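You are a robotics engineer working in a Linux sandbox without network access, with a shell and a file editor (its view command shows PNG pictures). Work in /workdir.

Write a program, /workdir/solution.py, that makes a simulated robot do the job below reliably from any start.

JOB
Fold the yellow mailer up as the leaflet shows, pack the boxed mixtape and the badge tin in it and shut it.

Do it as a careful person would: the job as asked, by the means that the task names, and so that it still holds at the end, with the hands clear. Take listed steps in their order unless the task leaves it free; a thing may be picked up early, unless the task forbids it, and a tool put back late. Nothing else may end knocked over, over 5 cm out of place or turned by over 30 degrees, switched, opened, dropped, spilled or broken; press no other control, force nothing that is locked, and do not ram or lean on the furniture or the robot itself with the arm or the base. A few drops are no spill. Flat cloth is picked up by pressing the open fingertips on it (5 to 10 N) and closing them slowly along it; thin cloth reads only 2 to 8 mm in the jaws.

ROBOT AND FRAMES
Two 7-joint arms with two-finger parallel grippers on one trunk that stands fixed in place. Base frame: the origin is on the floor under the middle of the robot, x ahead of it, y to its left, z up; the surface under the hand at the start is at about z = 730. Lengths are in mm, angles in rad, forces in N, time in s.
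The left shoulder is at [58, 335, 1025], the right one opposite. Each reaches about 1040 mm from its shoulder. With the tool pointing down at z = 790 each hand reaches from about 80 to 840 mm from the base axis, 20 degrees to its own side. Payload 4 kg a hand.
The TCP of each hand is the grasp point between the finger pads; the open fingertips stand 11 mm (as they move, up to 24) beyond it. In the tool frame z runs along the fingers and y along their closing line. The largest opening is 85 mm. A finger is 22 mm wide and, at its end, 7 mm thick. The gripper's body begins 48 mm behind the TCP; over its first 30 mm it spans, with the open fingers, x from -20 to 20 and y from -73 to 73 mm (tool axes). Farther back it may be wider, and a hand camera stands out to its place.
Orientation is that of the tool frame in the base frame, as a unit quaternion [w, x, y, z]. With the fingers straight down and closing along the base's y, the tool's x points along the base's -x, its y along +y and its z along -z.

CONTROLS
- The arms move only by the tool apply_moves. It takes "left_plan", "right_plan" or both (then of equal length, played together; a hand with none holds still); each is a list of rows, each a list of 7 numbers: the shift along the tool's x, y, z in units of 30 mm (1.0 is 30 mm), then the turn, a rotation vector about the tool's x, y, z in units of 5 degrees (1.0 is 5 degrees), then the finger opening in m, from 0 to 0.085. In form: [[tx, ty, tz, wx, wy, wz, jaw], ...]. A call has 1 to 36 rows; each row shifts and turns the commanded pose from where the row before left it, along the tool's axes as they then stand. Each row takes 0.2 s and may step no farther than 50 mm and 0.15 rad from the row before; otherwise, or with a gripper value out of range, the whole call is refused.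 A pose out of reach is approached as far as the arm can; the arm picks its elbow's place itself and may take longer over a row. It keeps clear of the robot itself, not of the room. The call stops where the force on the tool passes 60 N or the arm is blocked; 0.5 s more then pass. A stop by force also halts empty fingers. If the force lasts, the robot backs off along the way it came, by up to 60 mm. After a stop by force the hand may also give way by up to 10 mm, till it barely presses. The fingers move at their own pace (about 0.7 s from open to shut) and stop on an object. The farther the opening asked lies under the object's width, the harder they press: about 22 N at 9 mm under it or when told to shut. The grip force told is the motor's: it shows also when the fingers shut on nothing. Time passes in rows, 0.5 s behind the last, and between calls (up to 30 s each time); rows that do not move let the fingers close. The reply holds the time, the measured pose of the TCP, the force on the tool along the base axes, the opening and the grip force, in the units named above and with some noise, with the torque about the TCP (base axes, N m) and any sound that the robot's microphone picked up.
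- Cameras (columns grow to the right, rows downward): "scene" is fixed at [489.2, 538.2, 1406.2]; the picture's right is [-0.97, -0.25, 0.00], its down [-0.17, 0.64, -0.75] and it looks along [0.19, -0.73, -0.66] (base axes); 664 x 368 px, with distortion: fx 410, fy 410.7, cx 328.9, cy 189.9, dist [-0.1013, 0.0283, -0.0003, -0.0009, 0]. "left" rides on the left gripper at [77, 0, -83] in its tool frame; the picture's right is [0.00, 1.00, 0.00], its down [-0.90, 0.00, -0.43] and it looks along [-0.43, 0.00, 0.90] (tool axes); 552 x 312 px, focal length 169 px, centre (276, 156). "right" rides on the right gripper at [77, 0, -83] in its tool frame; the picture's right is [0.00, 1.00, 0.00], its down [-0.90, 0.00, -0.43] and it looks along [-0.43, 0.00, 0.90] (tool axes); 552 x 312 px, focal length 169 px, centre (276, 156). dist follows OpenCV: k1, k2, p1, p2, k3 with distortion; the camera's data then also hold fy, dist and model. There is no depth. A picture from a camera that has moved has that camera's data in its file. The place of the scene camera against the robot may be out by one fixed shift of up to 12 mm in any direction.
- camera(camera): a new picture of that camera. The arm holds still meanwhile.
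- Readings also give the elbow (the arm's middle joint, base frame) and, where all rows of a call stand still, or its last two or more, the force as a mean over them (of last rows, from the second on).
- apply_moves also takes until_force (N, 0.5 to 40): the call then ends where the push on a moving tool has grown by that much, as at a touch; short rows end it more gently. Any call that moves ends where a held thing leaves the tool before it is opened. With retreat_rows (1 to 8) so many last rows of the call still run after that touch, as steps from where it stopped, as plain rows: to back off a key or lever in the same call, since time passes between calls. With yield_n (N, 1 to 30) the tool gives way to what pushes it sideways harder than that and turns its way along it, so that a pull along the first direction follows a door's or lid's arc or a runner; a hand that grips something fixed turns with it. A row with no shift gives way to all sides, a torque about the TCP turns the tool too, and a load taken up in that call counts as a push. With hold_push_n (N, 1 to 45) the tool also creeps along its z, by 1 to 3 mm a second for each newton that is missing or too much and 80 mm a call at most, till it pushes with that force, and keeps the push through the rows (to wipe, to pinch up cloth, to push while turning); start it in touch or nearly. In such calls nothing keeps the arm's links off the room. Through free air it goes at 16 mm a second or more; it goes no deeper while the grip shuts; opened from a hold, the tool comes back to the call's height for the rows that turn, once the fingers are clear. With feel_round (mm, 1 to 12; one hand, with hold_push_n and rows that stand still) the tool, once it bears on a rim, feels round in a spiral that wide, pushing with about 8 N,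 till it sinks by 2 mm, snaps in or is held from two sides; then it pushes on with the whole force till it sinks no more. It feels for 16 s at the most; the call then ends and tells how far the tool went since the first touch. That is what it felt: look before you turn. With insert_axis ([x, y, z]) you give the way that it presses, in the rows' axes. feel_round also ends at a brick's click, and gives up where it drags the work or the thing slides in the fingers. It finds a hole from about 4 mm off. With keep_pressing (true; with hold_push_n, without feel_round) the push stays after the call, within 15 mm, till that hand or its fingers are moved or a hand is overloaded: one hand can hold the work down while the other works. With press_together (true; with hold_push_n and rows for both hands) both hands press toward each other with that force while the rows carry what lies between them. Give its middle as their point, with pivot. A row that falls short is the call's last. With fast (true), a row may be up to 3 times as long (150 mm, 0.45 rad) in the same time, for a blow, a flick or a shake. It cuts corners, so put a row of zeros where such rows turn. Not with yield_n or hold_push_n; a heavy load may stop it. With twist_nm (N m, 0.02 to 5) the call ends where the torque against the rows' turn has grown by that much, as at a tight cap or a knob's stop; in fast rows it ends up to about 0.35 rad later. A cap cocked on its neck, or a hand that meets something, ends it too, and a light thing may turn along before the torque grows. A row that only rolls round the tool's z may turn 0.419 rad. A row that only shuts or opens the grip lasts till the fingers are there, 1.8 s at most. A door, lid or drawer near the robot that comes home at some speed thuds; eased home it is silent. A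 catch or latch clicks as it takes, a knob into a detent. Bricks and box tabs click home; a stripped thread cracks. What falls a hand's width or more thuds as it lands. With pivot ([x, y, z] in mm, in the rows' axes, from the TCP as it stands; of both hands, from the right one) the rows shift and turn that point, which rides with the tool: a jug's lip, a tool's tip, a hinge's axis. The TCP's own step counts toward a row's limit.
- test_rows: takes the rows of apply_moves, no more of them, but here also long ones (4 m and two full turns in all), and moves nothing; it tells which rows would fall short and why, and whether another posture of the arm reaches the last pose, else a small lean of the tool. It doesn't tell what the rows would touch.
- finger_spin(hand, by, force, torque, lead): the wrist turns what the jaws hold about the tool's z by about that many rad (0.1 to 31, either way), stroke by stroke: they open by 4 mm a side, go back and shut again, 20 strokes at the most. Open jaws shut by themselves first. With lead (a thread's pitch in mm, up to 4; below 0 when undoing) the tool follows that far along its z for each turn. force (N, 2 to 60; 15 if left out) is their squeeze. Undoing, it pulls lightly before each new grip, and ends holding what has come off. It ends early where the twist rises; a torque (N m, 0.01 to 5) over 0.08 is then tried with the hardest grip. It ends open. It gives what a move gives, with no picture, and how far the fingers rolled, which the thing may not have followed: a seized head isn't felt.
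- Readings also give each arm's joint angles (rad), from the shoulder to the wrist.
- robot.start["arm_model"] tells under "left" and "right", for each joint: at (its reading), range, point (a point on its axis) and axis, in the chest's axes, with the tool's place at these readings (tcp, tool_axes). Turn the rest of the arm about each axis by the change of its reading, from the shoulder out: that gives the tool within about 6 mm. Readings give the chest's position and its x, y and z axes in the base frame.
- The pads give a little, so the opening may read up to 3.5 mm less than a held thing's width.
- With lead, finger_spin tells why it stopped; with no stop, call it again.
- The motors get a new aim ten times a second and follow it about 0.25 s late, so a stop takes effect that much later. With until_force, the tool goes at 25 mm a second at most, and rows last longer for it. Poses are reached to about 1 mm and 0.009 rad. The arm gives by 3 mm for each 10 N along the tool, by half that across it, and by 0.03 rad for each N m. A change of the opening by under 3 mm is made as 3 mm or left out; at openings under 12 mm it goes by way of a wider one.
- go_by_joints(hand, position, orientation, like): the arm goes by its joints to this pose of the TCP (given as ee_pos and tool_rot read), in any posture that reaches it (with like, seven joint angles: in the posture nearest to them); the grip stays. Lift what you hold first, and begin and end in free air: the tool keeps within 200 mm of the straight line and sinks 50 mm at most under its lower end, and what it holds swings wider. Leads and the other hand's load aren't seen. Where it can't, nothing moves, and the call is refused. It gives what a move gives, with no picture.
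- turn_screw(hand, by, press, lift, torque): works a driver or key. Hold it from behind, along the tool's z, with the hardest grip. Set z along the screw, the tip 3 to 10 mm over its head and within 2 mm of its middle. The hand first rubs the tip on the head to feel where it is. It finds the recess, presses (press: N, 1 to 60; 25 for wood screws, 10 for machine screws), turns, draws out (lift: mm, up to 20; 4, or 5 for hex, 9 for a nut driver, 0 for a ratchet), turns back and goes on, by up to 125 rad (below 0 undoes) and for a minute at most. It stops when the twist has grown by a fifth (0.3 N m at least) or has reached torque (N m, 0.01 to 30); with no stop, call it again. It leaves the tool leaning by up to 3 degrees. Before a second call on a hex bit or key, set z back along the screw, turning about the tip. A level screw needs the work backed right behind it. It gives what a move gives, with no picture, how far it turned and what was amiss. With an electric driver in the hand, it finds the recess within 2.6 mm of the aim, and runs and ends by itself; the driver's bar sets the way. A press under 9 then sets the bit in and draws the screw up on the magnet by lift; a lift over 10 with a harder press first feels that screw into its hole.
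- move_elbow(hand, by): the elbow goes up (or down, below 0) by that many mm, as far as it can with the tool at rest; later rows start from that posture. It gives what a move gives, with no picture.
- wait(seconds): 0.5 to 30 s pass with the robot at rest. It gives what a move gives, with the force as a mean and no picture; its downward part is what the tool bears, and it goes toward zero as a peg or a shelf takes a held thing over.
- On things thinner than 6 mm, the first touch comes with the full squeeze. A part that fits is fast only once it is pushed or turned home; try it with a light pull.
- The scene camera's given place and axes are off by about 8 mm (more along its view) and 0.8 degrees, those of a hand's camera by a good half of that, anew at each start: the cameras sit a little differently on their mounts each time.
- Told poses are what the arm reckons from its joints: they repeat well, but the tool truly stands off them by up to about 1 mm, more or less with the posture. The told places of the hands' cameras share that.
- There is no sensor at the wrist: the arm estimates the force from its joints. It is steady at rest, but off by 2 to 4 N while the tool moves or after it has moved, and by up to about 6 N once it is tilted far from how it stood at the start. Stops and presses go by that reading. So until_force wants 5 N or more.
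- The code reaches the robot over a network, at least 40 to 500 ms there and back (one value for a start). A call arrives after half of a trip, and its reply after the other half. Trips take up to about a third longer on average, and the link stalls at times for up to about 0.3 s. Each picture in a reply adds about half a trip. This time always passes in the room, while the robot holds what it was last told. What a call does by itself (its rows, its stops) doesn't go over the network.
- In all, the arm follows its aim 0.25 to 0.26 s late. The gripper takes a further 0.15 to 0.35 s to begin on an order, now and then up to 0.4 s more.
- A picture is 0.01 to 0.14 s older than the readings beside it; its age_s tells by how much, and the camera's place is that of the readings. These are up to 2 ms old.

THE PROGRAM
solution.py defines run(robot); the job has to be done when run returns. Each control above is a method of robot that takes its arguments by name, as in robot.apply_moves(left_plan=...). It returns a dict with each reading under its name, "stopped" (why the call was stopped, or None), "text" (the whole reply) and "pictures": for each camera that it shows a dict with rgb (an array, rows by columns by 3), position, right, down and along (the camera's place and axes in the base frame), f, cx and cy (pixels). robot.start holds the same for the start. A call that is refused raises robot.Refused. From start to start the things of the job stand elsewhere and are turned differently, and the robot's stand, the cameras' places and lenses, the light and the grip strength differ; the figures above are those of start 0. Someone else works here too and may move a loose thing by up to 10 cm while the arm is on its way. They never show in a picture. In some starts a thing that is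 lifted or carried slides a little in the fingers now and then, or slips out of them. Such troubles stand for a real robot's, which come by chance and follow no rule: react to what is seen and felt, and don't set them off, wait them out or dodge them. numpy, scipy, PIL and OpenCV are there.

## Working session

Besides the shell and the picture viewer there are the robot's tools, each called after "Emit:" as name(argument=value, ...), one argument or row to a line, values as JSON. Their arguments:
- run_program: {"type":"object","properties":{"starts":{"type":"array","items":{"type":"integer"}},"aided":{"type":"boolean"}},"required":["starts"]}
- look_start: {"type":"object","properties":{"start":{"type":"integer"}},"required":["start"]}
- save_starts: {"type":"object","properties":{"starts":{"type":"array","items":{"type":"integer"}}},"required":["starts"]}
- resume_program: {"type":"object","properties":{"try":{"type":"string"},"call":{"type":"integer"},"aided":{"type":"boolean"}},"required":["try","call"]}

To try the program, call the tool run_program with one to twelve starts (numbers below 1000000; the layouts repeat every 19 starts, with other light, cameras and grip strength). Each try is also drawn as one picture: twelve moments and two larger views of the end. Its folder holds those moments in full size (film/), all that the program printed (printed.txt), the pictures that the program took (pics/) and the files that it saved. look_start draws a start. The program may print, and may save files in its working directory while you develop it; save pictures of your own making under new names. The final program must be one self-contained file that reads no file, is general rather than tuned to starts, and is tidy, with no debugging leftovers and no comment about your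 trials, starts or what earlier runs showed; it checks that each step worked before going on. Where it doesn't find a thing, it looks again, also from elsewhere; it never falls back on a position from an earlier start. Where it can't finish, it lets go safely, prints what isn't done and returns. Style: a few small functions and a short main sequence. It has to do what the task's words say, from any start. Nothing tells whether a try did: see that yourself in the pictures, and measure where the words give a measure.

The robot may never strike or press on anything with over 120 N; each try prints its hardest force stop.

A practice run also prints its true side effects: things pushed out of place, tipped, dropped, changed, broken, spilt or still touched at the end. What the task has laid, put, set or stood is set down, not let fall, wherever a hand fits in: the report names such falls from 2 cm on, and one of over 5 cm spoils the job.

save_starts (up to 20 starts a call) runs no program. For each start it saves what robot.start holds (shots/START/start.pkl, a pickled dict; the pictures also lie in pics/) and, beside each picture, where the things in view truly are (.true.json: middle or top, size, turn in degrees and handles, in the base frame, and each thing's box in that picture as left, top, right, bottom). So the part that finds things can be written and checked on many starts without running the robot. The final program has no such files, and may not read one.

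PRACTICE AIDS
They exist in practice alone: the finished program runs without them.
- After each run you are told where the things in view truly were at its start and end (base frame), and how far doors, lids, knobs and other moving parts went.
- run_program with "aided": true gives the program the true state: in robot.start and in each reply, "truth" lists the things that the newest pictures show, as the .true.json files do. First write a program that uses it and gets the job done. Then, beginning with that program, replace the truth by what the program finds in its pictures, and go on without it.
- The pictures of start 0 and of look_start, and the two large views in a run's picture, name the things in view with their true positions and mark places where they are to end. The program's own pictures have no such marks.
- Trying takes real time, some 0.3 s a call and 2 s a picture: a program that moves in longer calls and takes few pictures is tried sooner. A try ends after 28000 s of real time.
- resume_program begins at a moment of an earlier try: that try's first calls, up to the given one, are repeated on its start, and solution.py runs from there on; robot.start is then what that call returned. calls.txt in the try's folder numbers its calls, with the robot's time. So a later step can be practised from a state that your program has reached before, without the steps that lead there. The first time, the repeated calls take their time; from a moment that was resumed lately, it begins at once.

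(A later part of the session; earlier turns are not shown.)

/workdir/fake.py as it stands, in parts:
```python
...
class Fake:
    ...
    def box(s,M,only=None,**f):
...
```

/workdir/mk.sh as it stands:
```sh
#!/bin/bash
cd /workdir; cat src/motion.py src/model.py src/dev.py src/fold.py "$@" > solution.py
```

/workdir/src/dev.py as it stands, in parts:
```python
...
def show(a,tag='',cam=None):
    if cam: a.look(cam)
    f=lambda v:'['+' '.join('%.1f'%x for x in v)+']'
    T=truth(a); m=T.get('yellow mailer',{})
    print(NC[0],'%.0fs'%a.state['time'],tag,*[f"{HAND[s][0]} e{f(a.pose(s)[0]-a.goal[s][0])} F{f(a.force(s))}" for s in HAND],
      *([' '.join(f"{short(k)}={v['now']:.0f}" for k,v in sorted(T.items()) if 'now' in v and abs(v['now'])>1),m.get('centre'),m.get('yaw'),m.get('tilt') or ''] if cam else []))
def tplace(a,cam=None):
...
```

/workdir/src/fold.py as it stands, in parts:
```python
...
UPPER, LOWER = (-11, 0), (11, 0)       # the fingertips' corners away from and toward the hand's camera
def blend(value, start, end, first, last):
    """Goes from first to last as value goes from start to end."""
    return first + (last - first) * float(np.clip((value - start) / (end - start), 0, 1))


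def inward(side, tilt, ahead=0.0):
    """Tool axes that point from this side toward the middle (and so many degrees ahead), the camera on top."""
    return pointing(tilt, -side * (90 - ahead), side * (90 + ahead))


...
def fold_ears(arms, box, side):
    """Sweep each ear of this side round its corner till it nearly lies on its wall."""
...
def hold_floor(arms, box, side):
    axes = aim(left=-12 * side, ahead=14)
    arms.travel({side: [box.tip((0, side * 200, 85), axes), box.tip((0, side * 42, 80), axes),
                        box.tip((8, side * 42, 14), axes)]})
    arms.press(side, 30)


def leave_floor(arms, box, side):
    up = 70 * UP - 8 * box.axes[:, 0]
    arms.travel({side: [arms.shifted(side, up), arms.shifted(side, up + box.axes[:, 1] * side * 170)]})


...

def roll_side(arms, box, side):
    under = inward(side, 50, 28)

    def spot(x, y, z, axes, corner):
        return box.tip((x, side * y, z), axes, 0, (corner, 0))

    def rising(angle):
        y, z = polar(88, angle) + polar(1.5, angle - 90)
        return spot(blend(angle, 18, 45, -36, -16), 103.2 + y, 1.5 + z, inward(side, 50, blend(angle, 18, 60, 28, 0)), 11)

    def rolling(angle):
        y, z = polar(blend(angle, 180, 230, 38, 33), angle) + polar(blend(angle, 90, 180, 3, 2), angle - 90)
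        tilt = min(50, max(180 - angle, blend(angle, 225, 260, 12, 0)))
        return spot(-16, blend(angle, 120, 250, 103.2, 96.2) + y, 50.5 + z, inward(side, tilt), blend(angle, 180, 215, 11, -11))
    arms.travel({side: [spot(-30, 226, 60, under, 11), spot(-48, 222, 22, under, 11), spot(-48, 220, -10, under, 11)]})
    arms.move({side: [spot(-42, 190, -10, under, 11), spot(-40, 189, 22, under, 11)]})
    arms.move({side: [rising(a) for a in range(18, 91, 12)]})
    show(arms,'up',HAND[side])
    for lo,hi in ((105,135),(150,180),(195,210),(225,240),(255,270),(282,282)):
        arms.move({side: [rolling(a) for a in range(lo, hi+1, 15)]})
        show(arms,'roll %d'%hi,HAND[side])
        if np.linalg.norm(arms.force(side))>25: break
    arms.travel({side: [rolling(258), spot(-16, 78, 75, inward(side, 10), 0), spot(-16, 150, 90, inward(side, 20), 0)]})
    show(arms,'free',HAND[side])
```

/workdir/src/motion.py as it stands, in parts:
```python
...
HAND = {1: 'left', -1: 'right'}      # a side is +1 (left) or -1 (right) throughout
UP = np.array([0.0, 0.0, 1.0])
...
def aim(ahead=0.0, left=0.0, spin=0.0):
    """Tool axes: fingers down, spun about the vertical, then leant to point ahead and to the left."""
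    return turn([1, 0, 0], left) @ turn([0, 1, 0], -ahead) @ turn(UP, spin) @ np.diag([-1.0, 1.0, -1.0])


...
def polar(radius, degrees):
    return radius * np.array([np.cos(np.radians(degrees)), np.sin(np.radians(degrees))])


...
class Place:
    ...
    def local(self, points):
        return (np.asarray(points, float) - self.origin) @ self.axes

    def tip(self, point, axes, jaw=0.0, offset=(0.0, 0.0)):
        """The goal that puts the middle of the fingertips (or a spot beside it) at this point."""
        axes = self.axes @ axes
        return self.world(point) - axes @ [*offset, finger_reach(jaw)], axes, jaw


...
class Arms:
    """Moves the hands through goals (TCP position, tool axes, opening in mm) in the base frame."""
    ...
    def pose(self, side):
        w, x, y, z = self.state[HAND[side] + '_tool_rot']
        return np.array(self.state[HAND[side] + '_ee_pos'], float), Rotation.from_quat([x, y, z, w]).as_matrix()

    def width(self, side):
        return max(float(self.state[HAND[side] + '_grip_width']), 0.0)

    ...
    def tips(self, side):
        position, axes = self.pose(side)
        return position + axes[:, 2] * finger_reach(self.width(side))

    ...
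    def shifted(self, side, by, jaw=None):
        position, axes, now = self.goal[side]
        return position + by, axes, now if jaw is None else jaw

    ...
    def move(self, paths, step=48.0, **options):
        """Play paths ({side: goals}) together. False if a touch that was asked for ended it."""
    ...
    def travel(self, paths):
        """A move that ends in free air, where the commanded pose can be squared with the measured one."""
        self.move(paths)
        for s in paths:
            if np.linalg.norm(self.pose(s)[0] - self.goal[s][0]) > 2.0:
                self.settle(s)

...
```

View /workdir/v/a.png

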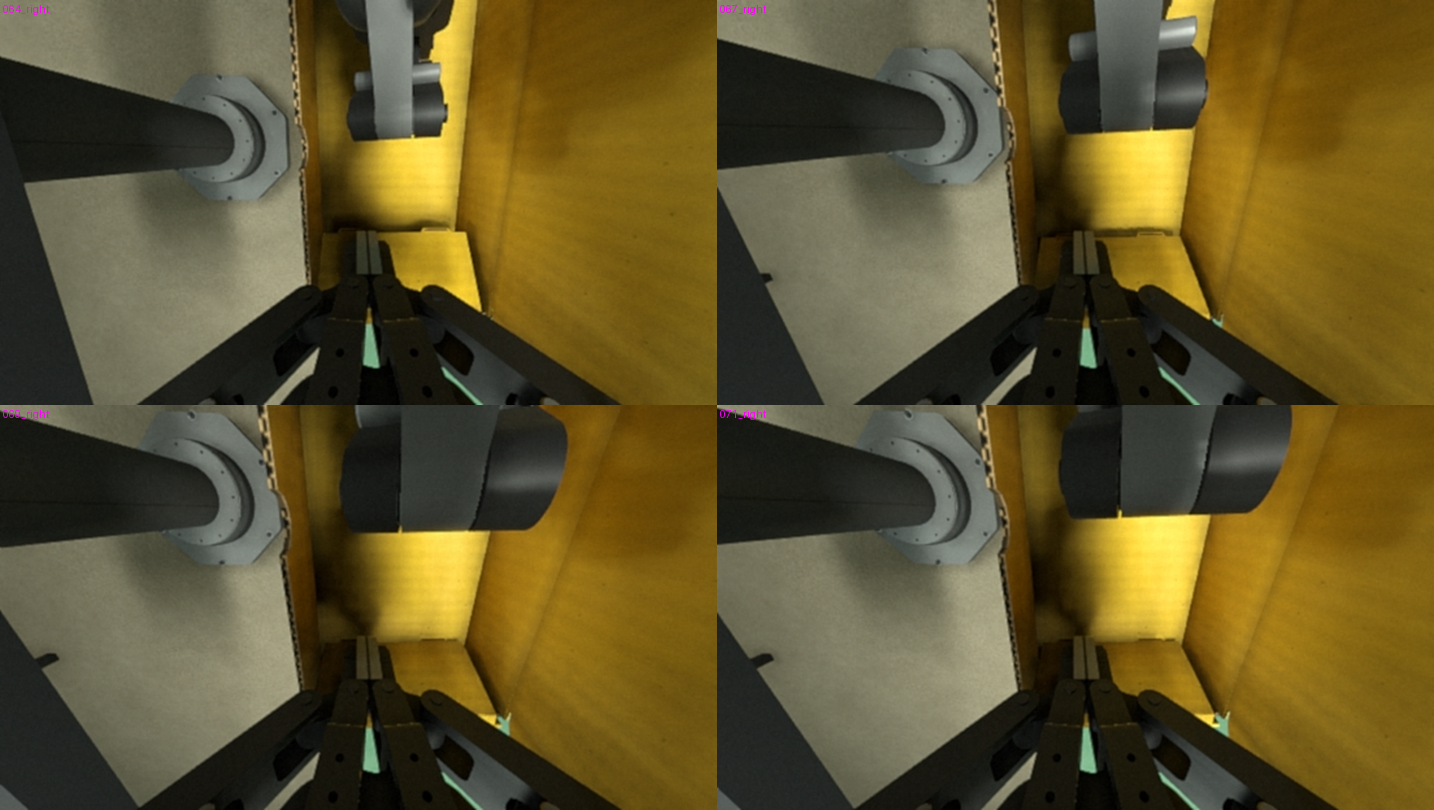

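```bash
cd /workdir; python -c "
from PIL import Image
ims=[Image.open(f'runs/024_start4/pics/{n}_right.png').crop((230,150,410,260)).resize((720,440),Image.LANCZOS) for n in ('064','067','069','071')]
m=Image.new('RGB',(1440,880))
for k,i in enumerate(ims): m.paste(i,((k%2)*720,(k//2)*440))
m.save('v/a.png')"; grep -n "note" runs/024_start4/printed.txt | head
```

```text
(no output)
```

View /workdir/v/a.png

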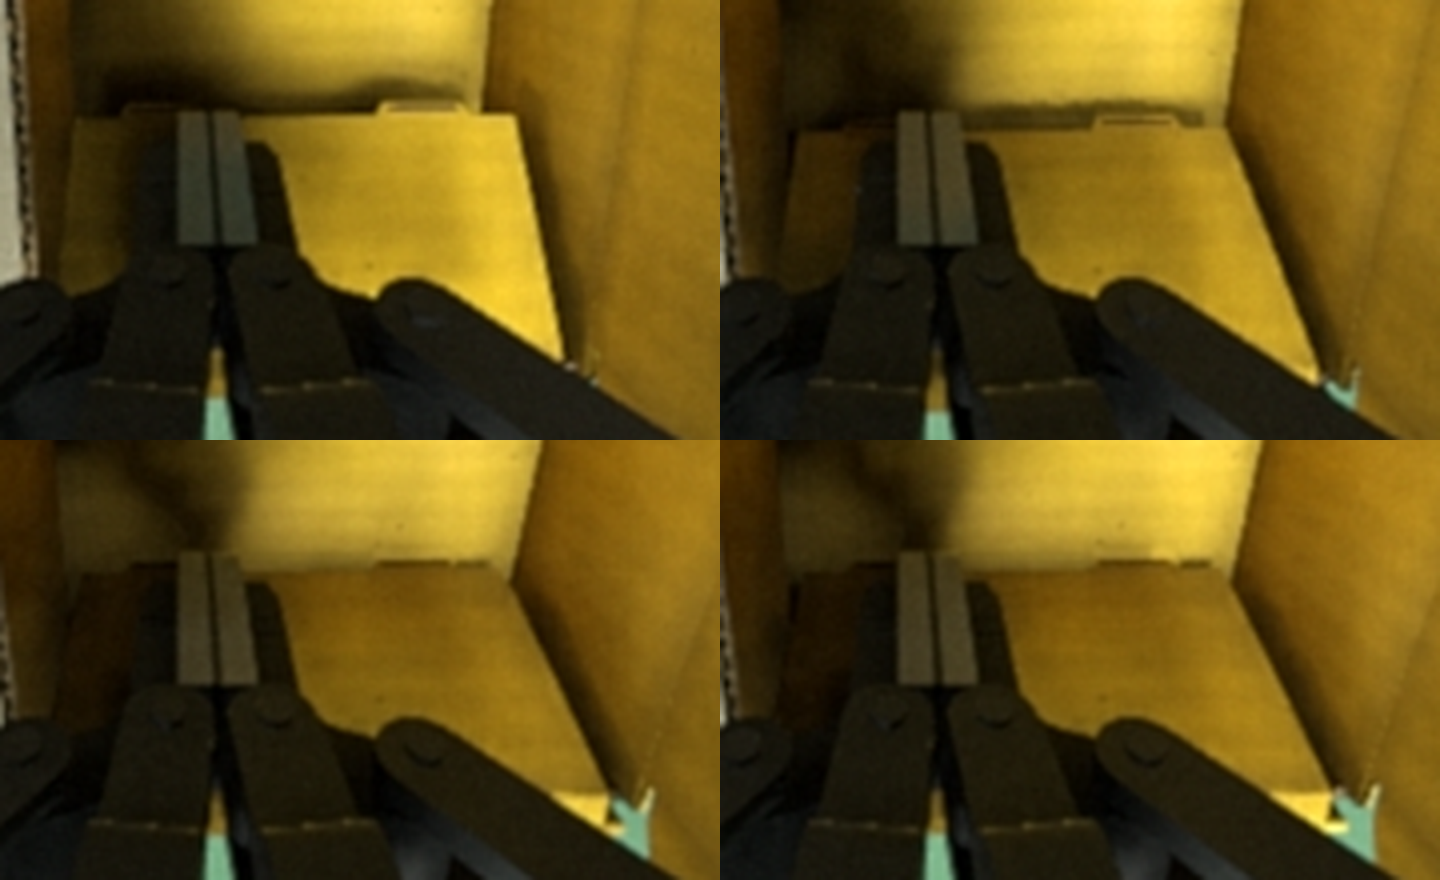

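```bash
cd /workdir; cat > t7.py <<'E'
def pinch_side(arms, box, side):
    axes = aim(ahead=8)
    def inner(y, z, jaw=56):
        return box.tip((0, side * (y + jaw / 2), z), axes, jaw)
    arms.travel({side: [inner(150, 100), inner(125, 85)]})
    arms.move({side: [inner(112, 76), inner(92, 72), inner(68, 61), inner(65, 47), inner(68, 34), inner(75, 22)]}, step=20)
    show(arms,'rolled',HAND[side])
    arms.move({side: [box.tip((0, side * 99.75, 15), axes, 0)]*5})
    show(arms,'pinched',HAND[side]); print(arms.width(side), arms.state[HAND[side]+'_grip_force'], arms.state['text'][-600:])
def run(robot):
    a=Arms(robot); M=tplace(a)
    pinch_side(a,M,-1)
    for k in range(3):
        a.move({-1:[a.shifted(-1,4*UP)]*2}); show(a,'up','right'); print(a.width(-1))
E
./mk.sh t7.py
```

```text
(no output)
```

Emit:
resume_program(
  try="runs/024_start4",
  call=58,
  aided=true,
)

```text
start 4: the program ran to its end; ended at 105 s after 11 calls; force stops 0; side effects: tape mailer is still touched; tape mailer right front ear is still touched; tape mailer right back ear is still touched; picture: runs/025_start4/film.png
truly, at the start (base frame, mm): yellow mailer middle [619.0, -1.0, 731.0], turned -93.0 degrees; boxed mixtape middle [876.0, 204.0, 764.0], turned -106.0 degrees; yellow mailer inside top [623.0, -2.0, 733.0], turned -93.0 degrees; badge tin middle [735.0, -231.0, 740.0], turned -75.0 degrees; yellow mailer left front ear middle [549.0, 125.0, 731.0], turned to -0.0 degrees (shut 90.0, open 0.0); yellow mailer right front ear middle [538.0, -120.0, 731.0], turned to -0.0 degrees (shut 90.0, open 0.0); yellow mailer left inner wall middle [627.0, 182.0, 731.0], turned to 0.0 degrees (shut 90.0, open 0.0); yellow mailer left wall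 top middle [626.0, 154.0, 731.0], turned to 0.0 degrees (shut 90.0, open 0.0); yellow mailer right inner wall middle [610.0, -184.0, 731.0], turned to 0.0 degrees (shut 90.0, open 0.0); yellow mailer left outer wall middle [624.0, 127.0, 731.0], turned to 0.0 degrees (shut 90.0, open 0.0); yellow mailer right wall top middle [612.0, -157.0, 731.0], turned to 0.0 degrees (shut 90.0, open 0.0); yellow mailer right outer wall middle [613.0, -129.0, 731.0], turned to 0.0 degrees (shut 90.0, open 0.0); yellow mailer front wall middle [542.0, 2.0, 731.0], turned to 0.0 degrees (shut 90.0, open 0.0); yellow mailer left back ear middle [700.0, 118.0, 731.0], turned to 0.0 degrees (shut 90.0, open 0.0); yellow mailer right back ear middle [689.0, -127.0, 731.0], turned to 0.0 degrees (shut 90.0, open 0.0); yellow mailer back wall middle [696.0, -5.0, 731.0], turned to -0.0 degrees (shut 90.0, open 0.0)
truly, at the end (base frame, mm): yellow mailer middle [512.0, -33.0, 734.0], turned -89.0 degrees; boxed mixtape middle [876.0, 204.0, 764.0], turned -106.0 degrees; yellow mailer inside top [516.0, -33.0, 735.0], turned -89.0 degrees; badge tin middle [735.0, -231.0, 740.0], turned -75.0 degrees; yellow mailer right front ear middle [484.0, -133.0, 760.0], turned to 89.4 degrees (shut 90.0, open 0.0); yellow mailer right back ear middle [546.0, -132.0, 761.0], turned to 89.6 degrees (shut 90.0, open 0.0); yellow mailer right inner wall middle [515.0, -160.0, 744.0], turned to 76.0 degrees (shut 90.0, open 0.0); yellow mailer right outer wall middle [515.0, -161.0, 735.0], turned to -3.3 degrees (shut 90.0, open 0.0); yellow mailer right wall top middle [516.0, -185.0, 738.0], turned to 99.6 degrees (shut 90.0, open 0.0); yellow mailer back wall middle [566.0, -31.0, 758.0], turned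 to 86.6 degrees (shut 90.0, open 0.0); yellow mailer front wall middle [459.0, -33.0, 758.0], turned to 88.1 degrees (shut 90.0, open 0.0); yellow mailer left outer wall middle [510.0, 95.0, 731.0], turned to 1.5 degrees (shut 90.0, open 0.0); yellow mailer right lid wing middle [572.0, -139.0, 837.0], turned to 1.0 degrees (shut 90.0, open 0.0); yellow mailer left back ear middle [571.0, 90.0, 754.0], turned to -19.8 degrees (shut 90.0, open 0.0); yellow mailer left front ear middle [443.0, 85.0, 754.0], turned to -35.4 degrees (shut 90.0, open 0.0); yellow mailer lid middle [570.0, -29.0, 834.0], turned to 0.7 degrees (shut 90.0, open 0.0)
truly, parts that move: yellow mailer left front ear turns from 90 (shut) to 0 (open) degrees: -0 at the start, -68.7 to -0 on the way, -35.4 at the end; yellow mailer right front ear turns from 90 (shut) to 0 (open) degrees: -0 at the start, -0 to 93.1 on the way, 89.4 at the end; yellow mailer left inner wall turns from 90 (shut) to 0 (open) degrees: 0 at the start, 0 to 0 on the way, 0 at the end; yellow mailer left wall top turns from 90 (shut) to 0 (open) degrees: 0 at the start, 0 to 0.3 on the way, 0.2 at the end; yellow mailer right inner wall turns from 90 (shut) to 0 (open) degrees: 0 at the start, 0 to 76 on the way, 76 at the end; yellow mailer left outer wall turns from 90 (shut) to 0 (open) degrees: 0 at the start, 0 to 1.5 on the way, 1.5 at the end; yellow mailer right wall top turns from 90 (shut) to 0 (open) degrees: 0 at the start, -0.1 to 110.7 on the way, 99.6 at the end; yellow mailer right outer wall turns from 90 (shut) to 0 (open) degrees: 0 at the start, -3.3 to 90.5 on the way, -3.3 at the end
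3 100s rolled l e[0.2 0.0 0.0] F[-1.3 1.0 29.3] r e[-0.5 -1.5 -0.2] F[-0.2 -3.5 1.9] back=89 front=89 LBe=-20 LFe=-35 RBe=93 RFe=93 Rinner=42 Router=9 Rwall top=111 [513.0, -33.0, 731.0] -88.0 
5 102s pinched l e[0.2 0.0 0.0] F[-1.2 1.1 28.8] r e[-0.7 1.6 -0.0] F[-0.1 1.4 1.9] back=87 front=88 LBe=-20 LFe=-35 RBe=92 RFe=92 Rinner=73 Rwall top=103 [513.0, -33.0, 731.0] -88.0 
3.2 28.8 taken
7 103s up l e[0.2 0.0 0.1] F[-1.5 1.1 29.0] r e[-0.7 0.8 -3.7] F[1.5 2.4 -6.3] back=87 front=88 LBe=-20 LFe=-35 RBe=91 RFe=91 Rinner=76 Rwall top=100 [513.0, -33.0, 731.0] -88.0 
3.2
9 104s up l e[-0.1 -0.1 0.5] F[-2.3 1.0 30.0] r e[-1.9 0.6 -6.1] F[1.7 2.9 -10.0] back=87 front=88 LBe=-20 LFe=-35 RBe=90 RFe=90 Rinner=76 Router=-1 Rwall top=100 [512.0, -33.0, 732.0] -89.0 1
3.2
11 105s up l e[-0.2 -0.1 1.2] F[-3.1 1.8 32.1] r e[-2.0 0.3 -7.1] F[0.4 2.7 -13.2] back=87 front=88 LBe=-20 LFe=-35 Louter=2 RBe=90 RFe=89 Rinner=76 Router=-3 Rwall top=100 [512.0, -33.0, 734.0] -89.0 1
3.2
```

```bash
cd /workdir; cat > t7.py <<'E'
def pinch_side(arms, box, side):
    jaw = 50
    def rolling(angle):
        y, z = polar(blend(angle, 180, 230, 38, 35), angle) + polar(2, angle - 90)
        axes = aim(left=-side * blend(angle, 135, 225, 42, 0), ahead=8)
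        return box.tip((0, side * (blend(angle, 120, 250, 103.2, 96.2) + y), 50.5 + z), axes, jaw,
                       (0, -side * (jaw / 2 + blend(angle, 120, 160, 7, 0))))
    arms.move({side: [rolling(85), rolling(85)]})
    show(arms,'open',HAND[side])
    for lo,hi in ((105,150),(165,195),(210,240)):
        arms.move({side: [rolling(a) for a in range(lo, hi+1, 15)]})
        show(arms,'roll %d'%hi,HAND[side])
    arms.move({side: [box.tip((0, side * 99.75, 14), aim(ahead=8), 0)]*5})
    show(arms,'pinched',HAND[side]); print(arms.width(side), arms.state[HAND[side]+'_grip_force'])
def run(robot):
    a=Arms(robot); M=tplace(a)
    pinch_side(a,M,-1)
    if a.width(-1)>14:
      for k in range(2):
        a.move({-1:[a.shifted(-1,5*UP)]*2}); show(a,'up','right'); print(a.width(-1))
E
./mk.sh t7.py;  python fake.py "
F.box(M,['wing','lid','back','front'],back=86,front=89,wing=8,back_ear=-20,front_ear=-20,Rback_ear=89,Rfront_ear=89); hold_floor(a,M,1); a.travel({-1:[M.tip((-16,-105,88),inward(-1,50))]}); pinch_side(a,M,-1)"
```

```text
9 pinch_side 369 {'r:Rfront ear': -0.1, 'r:Rback ear': -0.2}
0.0 0.1
time 18.500000000000004 calls 9
```

Emit:
resume_program(
  try="runs/024_start4",
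  call=44,
  aided=true,
)

```text
start 4: the program ran to its end; ended at 95 s after 10 calls; force stops 0; side effects: tape mailer is still touched; tape mailer right side is still touched; tape mailer right inner is still touched; picture: runs/026_start4/film.png
truly, at the start (base frame, mm): yellow mailer middle [619.0, -1.0, 731.0], turned -93.0 degrees; boxed mixtape middle [876.0, 204.0, 764.0], turned -106.0 degrees; yellow mailer inside top [623.0, -2.0, 733.0], turned -93.0 degrees; badge tin middle [735.0, -231.0, 740.0], turned -75.0 degrees; yellow mailer left front ear middle [549.0, 125.0, 731.0], turned to -0.0 degrees (shut 90.0, open 0.0); yellow mailer right front ear middle [538.0, -120.0, 731.0], turned to -0.0 degrees (shut 90.0, open 0.0); yellow mailer left inner wall middle [627.0, 182.0, 731.0], turned to 0.0 degrees (shut 90.0, open 0.0); yellow mailer left wall top middle [626.0, 154.0, 731.0], turned to 0.0 degrees (shut 90.0, open 0.0); yellow mailer right inner wall middle [610.0, -184.0, 731.0], turned to 0.0 degrees (shut 90.0, open 0.0); yellow mailer left outer wall middle [624.0, 127.0, 731.0], turned to 0.0 degrees (shut 90.0, open 0.0); yellow mailer right wall top middle [612.0, -157.0, 731.0], turned to 0.0 degrees (shut 90.0, open 0.0); yellow mailer right outer wall middle [613.0, -129.0, 731.0], turned to 0.0 degrees (shut 90.0, open 0.0); yellow mailer front wall middle [542.0, 2.0, 731.0], turned to 0.0 degrees (shut 90.0, open 0.0); yellow mailer left back ear middle [700.0, 118.0, 731.0], turned to 0.0 degrees (shut 90.0, open 0.0); yellow mailer right back ear middle [689.0, -127.0, 731.0], turned to 0.0 degrees (shut 90.0, open 0.0); yellow mailer back wall middle [696.0, -5.0, 731.0], turned to -0.0 degrees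 (shut 90.0, open 0.0)
truly, at the end (base frame, mm): yellow mailer middle [512.0, -28.0, 731.0], turned -89.0 degrees; boxed mixtape middle [876.0, 204.0, 764.0], turned -106.0 degrees; yellow mailer inside top [516.0, -28.0, 733.0], turned -89.0 degrees; badge tin middle [735.0, -231.0, 740.0], turned -75.0 degrees; yellow mailer right wall top middle [515.0, -128.0, 782.0], turned to 70.6 degrees (shut 90.0, open 0.0); yellow mailer right inner wall middle [515.0, -125.0, 759.0], turned to 109.6 degrees (shut 90.0, open 0.0); yellow mailer right outer wall middle [515.0, -132.0, 756.0], turned to 90.0 degrees (shut 90.0, open 0.0); yellow mailer right front ear middle [484.0, -129.0, 755.0], turned to 89.5 degrees (shut 90.0, open 0.0); yellow mailer right back ear middle [546.0, -128.0, 756.0], turned to 89.5 degrees (shut 90.0, open 0.0); yellow mailer back wall middle [566.0, -27.0, 756.0], turned to 86.4 degrees (shut 90.0, open 0.0); yellow mailer front wall middle [459.0, -30.0, 756.0], turned to 88.0 degrees (shut 90.0, open 0.0); yellow mailer left outer wall middle [509.0, 100.0, 732.0], turned to 0.9 degrees (shut 90.0, open 0.0); yellow mailer right lid wing middle [572.0, -137.0, 833.0], turned to 1.0 degrees (shut 90.0, open 0.0); yellow mailer left back ear middle [571.0, 94.0, 754.0], turned to -19.8 degrees (shut 90.0, open 0.0); yellow mailer left front ear middle [443.0, 88.0, 754.0], turned to -35.4 degrees (shut 90.0, open 0.0); yellow mailer lid middle [570.0, -27.0, 831.0], turned to 1.1 degrees (shut 90.0, open 0.0)
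truly, parts that move: yellow mailer left front ear turns from 90 (shut) to 0 (open) degrees: -0 at the start, -68.7 to -0 on the way, -35.4 at the end; yellow mailer right front ear turns from 90 (shut) to 0 (open) degrees: -0 at the start, -0 to 90 on the way, 89.5 at the end; yellow mailer left inner wall turns from 90 (shut) to 0 (open) degrees: 0 at the start, 0 to 0 on the way, 0 at the end; yellow mailer left wall top turns from 90 (shut) to 0 (open) degrees: 0 at the start, 0 to 0.3 on the way, 0.2 at the end; yellow mailer right inner wall turns from 90 (shut) to 0 (open) degrees: 0 at the start, 0 to 109.6 on the way, 109.6 at the end; yellow mailer left outer wall turns from 90 (shut) to 0 (open) degrees: 0 at the start, 0 to 0.9 on the way, 0.9 at the end; yellow mailer right wall top turns from 90 (shut) to 0 (open) degrees: 0 at the start, -0.1 to 98.2 on the way, 70.6 at the end; yellow mailer right outer wall turns from 90 (shut) to 0 (open) degrees: 0 at the start, 0 to 90.5 on the way, 90 at the end
2 89s open l e[0.1 -0.1 0.0] F[-5.6 4.8 28.9] r e[-0.3 -0.1 0.1] F[0.8 0.4 1.4] back=86 front=89 LBe=-20 LFe=-36 lid=1 RBe=89 RFe=89 Rinner=3 Rwing=1 Router=85 Rwall top=4 [512.0, -26.0, 731.0] -88.0 
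4 90s roll 150 l e[0.2 -0.2 0.0] F[-5.5 4.8 28.6] r e[-0.6 -0.9 0.0] F[0.6 -2.4 2.4] back=86 front=89 LBe=-20 LFe=-36 Lwing=8 lid=1 RBe=90 Rinner=11 Rwing=1 Router=90 Rwall top=51 [512.0, -26.0, 731.0] -88.0 
6 92s roll 195 l e[0.2 -0.2 0.0] F[-5.5 4.4 28.5] r e[-0.9 0.5 0.4] F[-1.0 -0.3 2.4] back=86 front=89 LFe=-36 Lwing=8 lid=1 RBe=89 RFe=89 Rinner=9 Rwing=1 Router=89 Rwall top=95 [512.0, -27.0, 731.0] -88.0 
8 93s roll 240 l e[0.3 -0.3 0.0] F[-5.0 4.1 28.4] r e[0.3 1.3 0.5] F[-0.6 3.6 4.4] back=86 front=89 LBe=-20 LFe=-36 lid=1 RBe=89 RFe=89 Rinner=47 Router=88 Rwall top=98 [512.0, -27.0, 731.0] -88.0 
10 94s pinched l e[0.8 -1.6 -0.1] F[-3.2 3.2 28.4] r e[0.4 -1.9 2.7] F[-1.8 -3.2 7.6] back=86 front=88 LBe=-20 LFe=-35 lid=1 RBe=90 RFe=90 Rinner=110 Router=90 Rwall top=71 [512.0, -28.0, 731.0] -89.0 
9.1 33.7
```

```bash
cd /workdir; cat > t7.py <<'E'
def run(robot):
    a=Arms(robot); M=tplace(a); a.goal[-1]=(*a.pose(-1),0.0)
    for k in range(3):
        a.move({-1:[a.shifted(-1,-4*UP)]*2}); show(a,'down','right'); print(a.width(-1), a.tips(-1))
    for j in (12,16,24,50):
        a.move({-1:[a.shifted(-1,0*UP,j)]*3}); show(a,'open','right'); print(a.width(-1))
E
./mk.sh t7.py; tail -2 runs/026_start4/calls.txt
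```

```text
53 94.5 s apply_moves
54 94.6 s camera
```

Emit:
resume_program(
  try="runs/026_start4",
  call=54,
  aided=true,
)

```text
start 4: the program ran to its end; ended at 105 s after 14 calls; force stops 0; side effects: tape mailer is still touched; picture: runs/027_start4/film.png
truly, at the start (base frame, mm): yellow mailer middle [619.0, -1.0, 731.0], turned -93.0 degrees; boxed mixtape middle [876.0, 204.0, 764.0], turned -106.0 degrees; yellow mailer inside top [623.0, -2.0, 733.0], turned -93.0 degrees; badge tin middle [735.0, -231.0, 740.0], turned -75.0 degrees; yellow mailer left front ear middle [549.0, 125.0, 731.0], turned to -0.0 degrees (shut 90.0, open 0.0); yellow mailer right front ear middle [538.0, -120.0, 731.0], turned to -0.0 degrees (shut 90.0, open 0.0); yellow mailer left inner wall middle [627.0, 182.0, 731.0], turned to 0.0 degrees (shut 90.0, open 0.0); yellow mailer left wall top middle [626.0, 154.0, 731.0], turned to 0.0 degrees (shut 90.0, open 0.0); yellow mailer right inner wall middle [610.0, -184.0, 731.0], turned to 0.0 degrees (shut 90.0, open 0.0); yellow mailer left outer wall middle [624.0, 127.0, 731.0], turned to 0.0 degrees (shut 90.0, open 0.0); yellow mailer right wall top middle [612.0, -157.0, 731.0], turned to 0.0 degrees (shut 90.0, open 0.0); yellow mailer right outer wall middle [613.0, -129.0, 731.0], turned to 0.0 degrees (shut 90.0, open 0.0); yellow mailer front wall middle [542.0, 2.0, 731.0], turned to 0.0 degrees (shut 90.0, open 0.0); yellow mailer left back ear middle [700.0, 118.0, 731.0], turned to 0.0 degrees (shut 90.0, open 0.0); yellow mailer right back ear middle [689.0, -127.0, 731.0], turned to 0.0 degrees (shut 90.0, open 0.0); yellow mailer back wall middle [696.0, -5.0, 731.0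], turned to -0.0 degrees (shut 90.0, open 0.0)
truly, at the end (base frame, mm): yellow mailer middle [513.0, -29.0, 731.0], turned -89.0 degrees; boxed mixtape middle [876.0, 204.0, 764.0], turned -106.0 degrees; yellow mailer inside top [517.0, -29.0, 733.0], turned -89.0 degrees; badge tin middle [735.0, -231.0, 740.0], turned -75.0 degrees; yellow mailer right wall top middle [515.0, -129.0, 781.0], turned to 74.2 degrees (shut 90.0, open 0.0); yellow mailer right inner wall middle [515.0, -125.0, 758.0], turned to 104.6 degrees (shut 90.0, open 0.0); yellow mailer right outer wall middle [515.0, -132.0, 756.0], turned to 89.6 degrees (shut 90.0, open 0.0); yellow mailer right front ear middle [485.0, -130.0, 755.0], turned to 89.5 degrees (shut 90.0, open 0.0); yellow mailer right back ear middle [547.0, -128.0, 756.0], turned to 89.4 degrees (shut 90.0, open 0.0); yellow mailer back wall middle [567.0, -27.0, 756.0], turned to 86.3 degrees (shut 90.0, open 0.0); yellow mailer front wall middle [459.0, -30.0, 756.0], turned to 88.0 degrees (shut 90.0, open 0.0); yellow mailer left outer wall middle [509.0, 99.0, 732.0], turned to 0.9 degrees (shut 90.0, open 0.0); yellow mailer right lid wing middle [573.0, -137.0, 833.0], turned to 1.0 degrees (shut 90.0, open 0.0); yellow mailer left back ear middle [571.0, 94.0, 754.0], turned to -19.8 degrees (shut 90.0, open 0.0); yellow mailer left front ear middle [443.0, 88.0, 754.0], turned to -35.4 degrees (shut 90.0, open 0.0); yellow mailer lid middle [571.0, -27.0, 831.0], turned to 1.1 degrees (shut 90.0, open 0.0)
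truly, parts that move: yellow mailer left front ear turns from 90 (shut) to 0 (open) degrees: -0 at the start, -35.5 to -0 on the way, -35.4 at the end; yellow mailer right front ear turns from 90 (shut) to 0 (open) degrees: -0 at the start, -0 to 90 on the way, 89.5 at the end; yellow mailer left inner wall turns from 90 (shut) to 0 (open) degrees: 0 at the start, 0 to 0 on the way, 0 at the end; yellow mailer left wall top turns from 90 (shut) to 0 (open) degrees: 0 at the start, 0 to 0 on the way, 0 at the end; yellow mailer right inner wall turns from 90 (shut) to 0 (open) degrees: 0 at the start, 0 to 109.6 on the way, 104.6 at the end; yellow mailer left outer wall turns from 90 (shut) to 0 (open) degrees: 0 at the start, 0 to 0.9 on the way, 0.9 at the end; yellow mailer right wall top turns from 90 (shut) to 0 (open) degrees: 0 at the start, 0 to 98.2 on the way, 74.2 at the end; yellow mailer right outer wall turns from 90 (shut) to 0 (open) degrees: 0 at the start, 0 to 90.5 on the way, 89.6 at the end
2 96s down l e[0.0 0.0 0.0] F[-3.2 3.3 28.7] r e[0.1 0.0 4.0] F[-3.2 -3.3 14.0] back=86 front=88 LBe=-20 LFe=-35 lid=1 RBe=90 RFe=90 Rinner=110 Router=90 Rwall top=71 [512.0, -28.0, 731.0] -89.0 
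9.1 [ 514.6 -128.   746.4]
4 97s down l e[0.1 -0.1 -0.1] F[-3.8 4.3 30.1] r e[0.1 0.0 7.9] F[-5.5 -4.3 22.4] back=86 front=88 LBe=-20 LFe=-35 lid=1 RBe=90 RFe=90 Rinner=110 Router=90 Rwall top=71 [512.0, -28.0, 731.0] -89.0 
9.1 [ 514.7 -128.   746.3]
6 98s down l e[0.1 -0.1 -0.1] F[-3.4 4.1 29.9] r e[0.2 -0.1 11.8] F[-8.3 -5.4 30.7] back=86 front=88 LBe=-20 LFe=-35 lid=1 RBe=90 RFe=90 Rinner=108 Router=90 Rwall top=72 [512.0, -28.0, 731.0] -89.0 
9.1 [ 514.9 -128.1  746.3]
8 100s open l e[0.2 -0.1 -0.1] F[-4.0 4.2 30.7] r e[-0.3 -0.2 12.1] F[-0.1 -0.3 0.7] back=86 front=88 LBe=-20 LFe=-35 lid=1 RBe=90 RFe=90 Rinner=106 Router=90 Rwall top=73 [513.0, -29.0, 731.0] -89.0 
12.0
10 101s open l e[0.3 -0.2 -0.1] F[-3.9 4.2 30.6] r e[0.5 -0.5 11.8] F[0.0 0.4 -0.3] back=86 front=88 LBe=-20 LFe=-35 lid=1 RBe=90 RFe=90 Rinner=105 Router=90 Rwall top=74 [513.0, -29.0, 731.0] -89.0 
16.0
12 103s open l e[0.3 -0.2 -0.1] F[-3.8 4.1 30.5] r e[0.1 -0.4 12.2] F[0.5 -0.2 -0.7] back=86 front=88 LBe=-20 LFe=-35 lid=1 RBe=89 RFe=90 Rinner=105 Router=90 Rwall top=74 [513.0, -29.0, 731.0] -89.0 
24.0
14 104s open l e[0.4 -0.3 -0.1] F[-3.8 4.0 30.5] r e[0.5 0.1 11.5] F[0.0 -0.8 -0.2] back=86 front=88 LBe=-20 LFe=-35 lid=1 RBe=89 RFe=90 Rinner=105 Router=90 Rwall top=74 [513.0, -29.0, 731.0] -89.0 
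49.9
```

```bash
cd /workdir; cat > t7.py <<'E'
def run(robot):
    a=Arms(robot); M=tplace(a); a.goal[-1]=(*a.pose(-1),50.0)
    ax=aim(ahead=8)
    a.travel({-1:[M.tip((0,-98,62),ax,50)]})
    a.move({-1:[M.tip((0,-98,60),ax,0)]*4})
    for z in (49,45,41,37,33):
        a.move({-1:[M.tip((0,-98,z),ax,0)]*2}); show(a,'down','right'); print(M.local(a.tips(-1)))
    a.move({-1:[M.tip((0,-98,75),ax,0)]}); show(a,'up','right')
    a.move({-1:[M.tip((0,-135,75),inward(-1,0),0)]}); show(a,'up','left')
    print(a.state['text'])
E
./mk.sh t7.py; tail -2 runs/027_start4/calls.txt
```

```text
67 104.5 s apply_moves
68 104.5 s camera
```

Emit:
resume_program(
  try="runs/027_start4",
  call=68,
  aided=true,
)

```text
start 4: the program ran to its end; ended at 116 s after 16 calls; force stops 0; side effects: tape mailer is still touched; picture: runs/028_start4/film.png
truly, at the start (base frame, mm): yellow mailer middle [619.0, -1.0, 731.0], turned -93.0 degrees; boxed mixtape middle [876.0, 204.0, 764.0], turned -106.0 degrees; yellow mailer inside top [623.0, -2.0, 733.0], turned -93.0 degrees; badge tin middle [735.0, -231.0, 740.0], turned -75.0 degrees; yellow mailer left front ear middle [549.0, 125.0, 731.0], turned to -0.0 degrees (shut 90.0, open 0.0); yellow mailer right front ear middle [538.0, -120.0, 731.0], turned to -0.0 degrees (shut 90.0, open 0.0); yellow mailer left inner wall middle [627.0, 182.0, 731.0], turned to 0.0 degrees (shut 90.0, open 0.0); yellow mailer left wall top middle [626.0, 154.0, 731.0], turned to 0.0 degrees (shut 90.0, open 0.0); yellow mailer right inner wall middle [610.0, -184.0, 731.0], turned to 0.0 degrees (shut 90.0, open 0.0); yellow mailer left outer wall middle [624.0, 127.0, 731.0], turned to 0.0 degrees (shut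 90.0, open 0.0); yellow mailer right wall top middle [612.0, -157.0, 731.0], turned to 0.0 degrees (shut 90.0, open 0.0); yellow mailer right outer wall middle [613.0, -129.0, 731.0], turned to 0.0 degrees (shut 90.0, open 0.0); yellow mailer front wall middle [542.0, 2.0, 731.0], turned to 0.0 degrees (shut 90.0, open 0.0); yellow mailer left back ear middle [700.0, 118.0, 731.0], turned to 0.0 degrees (shut 90.0, open 0.0); yellow mailer right back ear middle [689.0, -127.0, 731.0], turned to 0.0 degrees (shut 90.0, open 0.0); yellow mailer back wall middle [696.0, -5.0, 731.0], turned to -0.0 degrees (shut 90.0, open 0.0)
truly, at the end (base frame, mm): yellow mailer middle [513.0, -29.0, 731.0], turned -88.0 degrees; boxed mixtape middle [876.0, 204.0, 764.0], turned -106.0 degrees; yellow mailer inside top [517.0, -29.0, 733.0], turned -88.0 degrees; badge tin middle [735.0, -231.0, 740.0], turned -75.0 degrees; yellow mailer right wall top middle [516.0, -129.0, 780.0], turned to 93.0 degrees (shut 90.0, open 0.0); yellow mailer right lid wing middle [571.0, -137.0, 833.0], turned to 1.0 degrees (shut 90.0, open 0.0); yellow mailer back wall middle [566.0, -28.0, 756.0], turned to 88.0 degrees (shut 90.0, open 0.0); yellow mailer front wall middle [460.0, -30.0, 756.0], turned to 88.1 degrees (shut 90.0, open 0.0); yellow mailer right outer wall middle [516.0, -133.0, 756.0], turned to 89.4 degrees (shut 90.0, open 0.0); yellow mailer right inner wall middle [516.0, -125.0, 756.0], turned to 86.1 degrees (shut 90.0, open 0.0); yellow mailer left outer wall middle [510.0, 99.0, 732.0], turned to 0.9 degrees (shut 90.0, open 0.0); yellow mailer left back ear middle [571.0, 94.0, 754.0], turned to -19.8 degrees (shut 90.0, open 0.0); yellow mailer left front ear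 middle [444.0, 88.0, 754.0], turned to -35.4 degrees (shut 90.0, open 0.0); yellow mailer lid middle [568.0, -28.0, 831.0], turned to 1.1 degrees (shut 90.0, open 0.0); yellow mailer left lid wing middle [563.0, 82.0, 833.0], turned to 7.8 degrees (shut 90.0, open 0.0); yellow mailer left wall top middle [509.0, 127.0, 732.0], turned to 0.2 degrees (shut 90.0, open 0.0)
truly, parts that move: yellow mailer left front ear turns from 90 (shut) to 0 (open) degrees: -0 at the start, -35.4 to -0 on the way, -35.4 at the end; yellow mailer right front ear turns from 90 (shut) to 0 (open) degrees: -0 at the start, -0 to 90 on the way, 89.4 at the end; yellow mailer left inner wall turns from 90 (shut) to 0 (open) degrees: 0 at the start, 0 to 0 on the way, 0 at the end; yellow mailer left wall top turns from 90 (shut) to 0 (open) degrees: 0 at the start, 0 to 0.2 on the way, 0.2 at the end; yellow mailer right inner wall turns from 90 (shut) to 0 (open) degrees: 0 at the start, 0 to 109.6 on the way, 86.1 at the end; yellow mailer left outer wall turns from 90 (shut) to 0 (open) degrees: 0 at the start, 0 to 0.9 on the way, 0.9 at the end; yellow mailer right wall top turns from 90 (shut) to 0 (open) degrees: 0 at the start, 0 to 93.8 on the way, 93 at the end; yellow mailer right outer wall turns from 90 (shut) to 0 (open) degrees: 0 at the start, 0 to 90.5 on the way, 89.4 at the end
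  note 3 [('heard', 'click, click')]
4 108s down l e[0.1 -0.1 0.0] F[-3.3 3.7 29.9] r e[-0.1 1.1 4.5] F[-1.8 -0.9 9.9] back=88 front=88 LBe=-20 LFe=-35 lid=1 RBe=90 RFe=90 Rinner=97 Router=90 Rwall top=82 [513.0, -29.0, 731.0] -89.0 
[ -0.2 -96.7  53.5]
6 109s down l e[0.1 -0.1 0.0] F[-3.1 3.6 29.8] r e[-0.2 1.6 7.8] F[-3.7 -1.0 17.5] back=88 front=88 LBe=-20 LFe=-35 lid=1 RBe=90 RFe=90 Rinner=96 Router=90 Rwall top=85 [513.0, -29.0, 731.0] -89.0 
[ -0.3 -96.2  52.8]
8 110s down l e[0.1 -0.2 0.0] F[-2.9 3.5 29.5] r e[-0.0 1.9 10.9] F[-5.7 -1.3 22.8] back=88 front=88 LBe=-20 LFe=-35 lid=1 RBe=90 RFe=90 Rinner=87 Router=90 Rwall top=94 [513.0, -29.0, 731.0] -89.0 
[ -0.1 -95.9  51.9]
10 111s down l e[0.1 -0.2 0.1] F[-2.6 3.3 29.3] r e[0.1 1.8 14.8] F[-8.1 -2.4 31.4] back=88 front=88 LBe=-20 LFe=-35 lid=1 RBe=90 RFe=90 Rinner=87 Router=90 Rwall top=94 [513.0, -29.0, 731.0] -88.0 
[ -0.  -96.   51.8]
12 112s down l e[0.2 -0.2 0.1] F[-2.4 3.2 29.0] r e[0.2 1.8 18.7] F[-9.7 -3.3 36.9] back=88 front=88 LBe=-20 LFe=-35 lid=1 RBe=90 RFe=90 Rinner=87 Router=90 Rwall top=94 [513.0, -29.0, 731.0] -88.0 
[  0.1 -96.   51.7]
14 113s up l e[0.3 -0.2 0.0] F[-3.0 3.5 29.9] r e[0.1 -0.2 -0.9] F[0.3 -0.8 -0.9] back=88 front=88 LBe=-20 LFe=-35 Lwing=8 lid=1 RBe=89 Rinner=86 Router=89 Rwall top=93 [513.0, -29.0, 731.0] -88.0 
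16 116s up l e[0.3 -0.3 0.1] F[-3.2 3.5 29.9] r e[0.1 -0.3 -1.0] F[-1.0 0.2 -1.8] back=88 front=88 LBe=-20 LFe=-35 Lwing=8 lid=1 RBe=89 Rinner=86 Router=89 Rwall top=93 [513.0, -29.0, 731.0] -88.0 
taken
```

```bash
cd /workdir; python - <<'E'
s=open('src/fold.py').read()
i=s.index('def roll_side')
s=s[:i]+'''def raise_side(arms, box, side):
    """Come under the side flap where it overhangs, and stand it up against the ears."""
    under = inward(side, 50, 28)

    def spot(x, y, z, axes=under):
        return box.tip((x, side * y, z), axes, 0, LOWER)

    def rising(angle):
        y, z = polar(88, angle) + polar(1.5, angle - 90)
        return spot(blend(angle, 18, 45, -36, -16), 103.2 + y, 1.5 + z, inward(side, 50, blend(angle, 18, 60, 28, 0)))
    arms.travel({side: [spot(-30, 226, 60), spot(-48, 222, 22), spot(-48, 220, -10)]})
    arms.move({side: [spot(-42, 190, -10), spot(-40, 189, 22)] + [rising(a) for a in range(18, 91, 12)]})


def roll_side(arms, box, side):
    """Roll the inner wall over with one finger, the other staying outside, and pinch the walls together."""
    jaw, upright = 50, aim(ahead=8)

    def rolling(angle):
        y, z = polar(blend(angle, 180, 230, 38, 35), angle) + polar(2, angle - 90)
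        return box.tip((0, side * (blend(angle, 120, 250, 103.2, 96.2) + y), 50.5 + z),
                       aim(left=-side * blend(angle, 135, 225, 42, 0), ahead=8), jaw,
                       (0, -side * (jaw / 2 + blend(angle, 120, 160, 7, 0))))
    arms.move({side: [rolling(a) for a in (85, 85, *range(105, 241, 15))] + [box.tip((0, side * 99.75, 14), upright)] * 5})
    show(arms,'pinched',HAND[side]); print(arms.width(side))
    arms.travel({side: [box.tip((0, side * 99.75, 16), upright, 24)] * 3 + [box.tip((0, side * 99.75, 64), upright, 24)]})
    arms.move({side: [box.tip((0, side * 99, 62), upright)] * 3 + [box.tip((0, side * 99, z), upright) for z in (48, 42, 36, 36)]})
    show(arms,'pressed',HAND[side]); print(box.local(arms.tips(side)), arms.sounds)
    arms.travel({side: [box.tip((0, side * 99, 80), upright)]})
'''
open('src/fold.py','w').write(s)
E
cat > t7.py <<'E'
def run(robot):
    a=Arms(robot); M=tplace(a); a.goal[-1]=(*a.pose(-1),0.0); a.goal[1]=(*a.pose(1),0.0)
    leave_floor(a,M,1); hold_floor(a,M,-1); M=tplace(a,'right')
    fold_ears(a,M,1); M=tplace(a)
    raise_side(a,M,1); show(a,'up','left')
    roll_side(a,M,1); show(a,'done','left')
E
./mk.sh t7.py;  python fake.py "
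F.box(M,['wing','lid','back','front','Router','Rinner','Rtop'],back=88,front=88,wing=8,back_ear=-20,front_ear=-35,Rback_ear=89,Rfront_ear=89,Router=90,Rtop=90,Rinner=90); hold_floor(a,M,-1); fold_ears(a,M,1); F.box(M,['wing','lid','back','front'],back=88,front=88,wing=8,back_ear=88,front_ear=88);raise_side(a,M,1); roll_side(a,M,1)"; tail -1 runs/028_start4/calls.txt
```

```text
1 hold_floor 309 {'r:Rtop': 6.4, 'r:Rinner': 6.3}
2 hold_floor 311 {'r:Router': 3.7, 'r:Rtop': 0.3, 'r:Rinner': 0.6, 'r:Rfront ear': 6.9}
3 hold_floor 311 {'r:Router': 3.7, 'r:Rtop': 0.3, 'r:Rinner': 0.6, 'r:Rfront ear': 6.9}
4 fold_ears 302 {'l:Lfront ear': 0.2, 'l:Lwing': 5.5, 'l:front': 3.9}
5 fold_ears 303 {'l:Lwing': 5.5}
6 fold_ears 302 {'l:Lback ear': -0.5, 'l:Lwing': 1.0, 'l:lid': 7.3}
10 roll_side 356 {'l:Lfront ear': -0.6, 'l:Lback ear': -0.5}
0.0
12 roll_side 359 {'l:Lfront ear': -0.5, 'l:Lback ear': 0.8}
[ 0. 99. 36.] []
time 35.5 calls 13
84 116.1 s camera
```

```bash
cd /workdir; sed -i 's/box.tip((0, side \* 42, 80), axes)/box.tip((0, side * 36, 80), axes)/; s/box.tip((8, side \* 42, 14), axes)/box.tip((8, side * 36, 14), axes)/' src/fold.py; ./mk.sh t7.py;  python fake.py "
F.box(M,['wing','lid','back','front','Router','Rinner','Rtop'],back=88,front=88,wing=8,back_ear=-20,front_ear=-35,Rback_ear=89,Rfront_ear=89,Router=90,Rtop=90,Rinner=90); hold_floor(a,M,-1); fold_ears(a,M,1); F.box(M,['wing','lid','back','front'],back=88,front=88,wing=8,back_ear=88,front_ear=88);raise_side(a,M,1); roll_side(a,M,1)"
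```

```text
2 hold_floor 311 {'r:Rtop': 3.4, 'r:Rinner': 3.4, 'r:Router': 7.4}
3 hold_floor 311 {'r:Router': 7.4, 'r:Rtop': 3.4, 'r:Rinner': 3.4}
4 fold_ears 302 {'l:Lfront ear': 0.2, 'l:Lwing': 5.5, 'l:front': 3.9}
5 fold_ears 303 {'l:Lwing': 5.5}
6 fold_ears 302 {'l:Lback ear': -0.5, 'l:Lwing': 1.0, 'l:lid': 7.3}
10 roll_side 356 {'l:Lfront ear': -0.6, 'hands': 24.6, 'l:Lback ear': -0.5}
0.0
12 roll_side 359 {'l:Lfront ear': -0.5, 'l:Lback ear': 0.8}
[ 0. 99. 36.] []
time 35.5 calls 13
```

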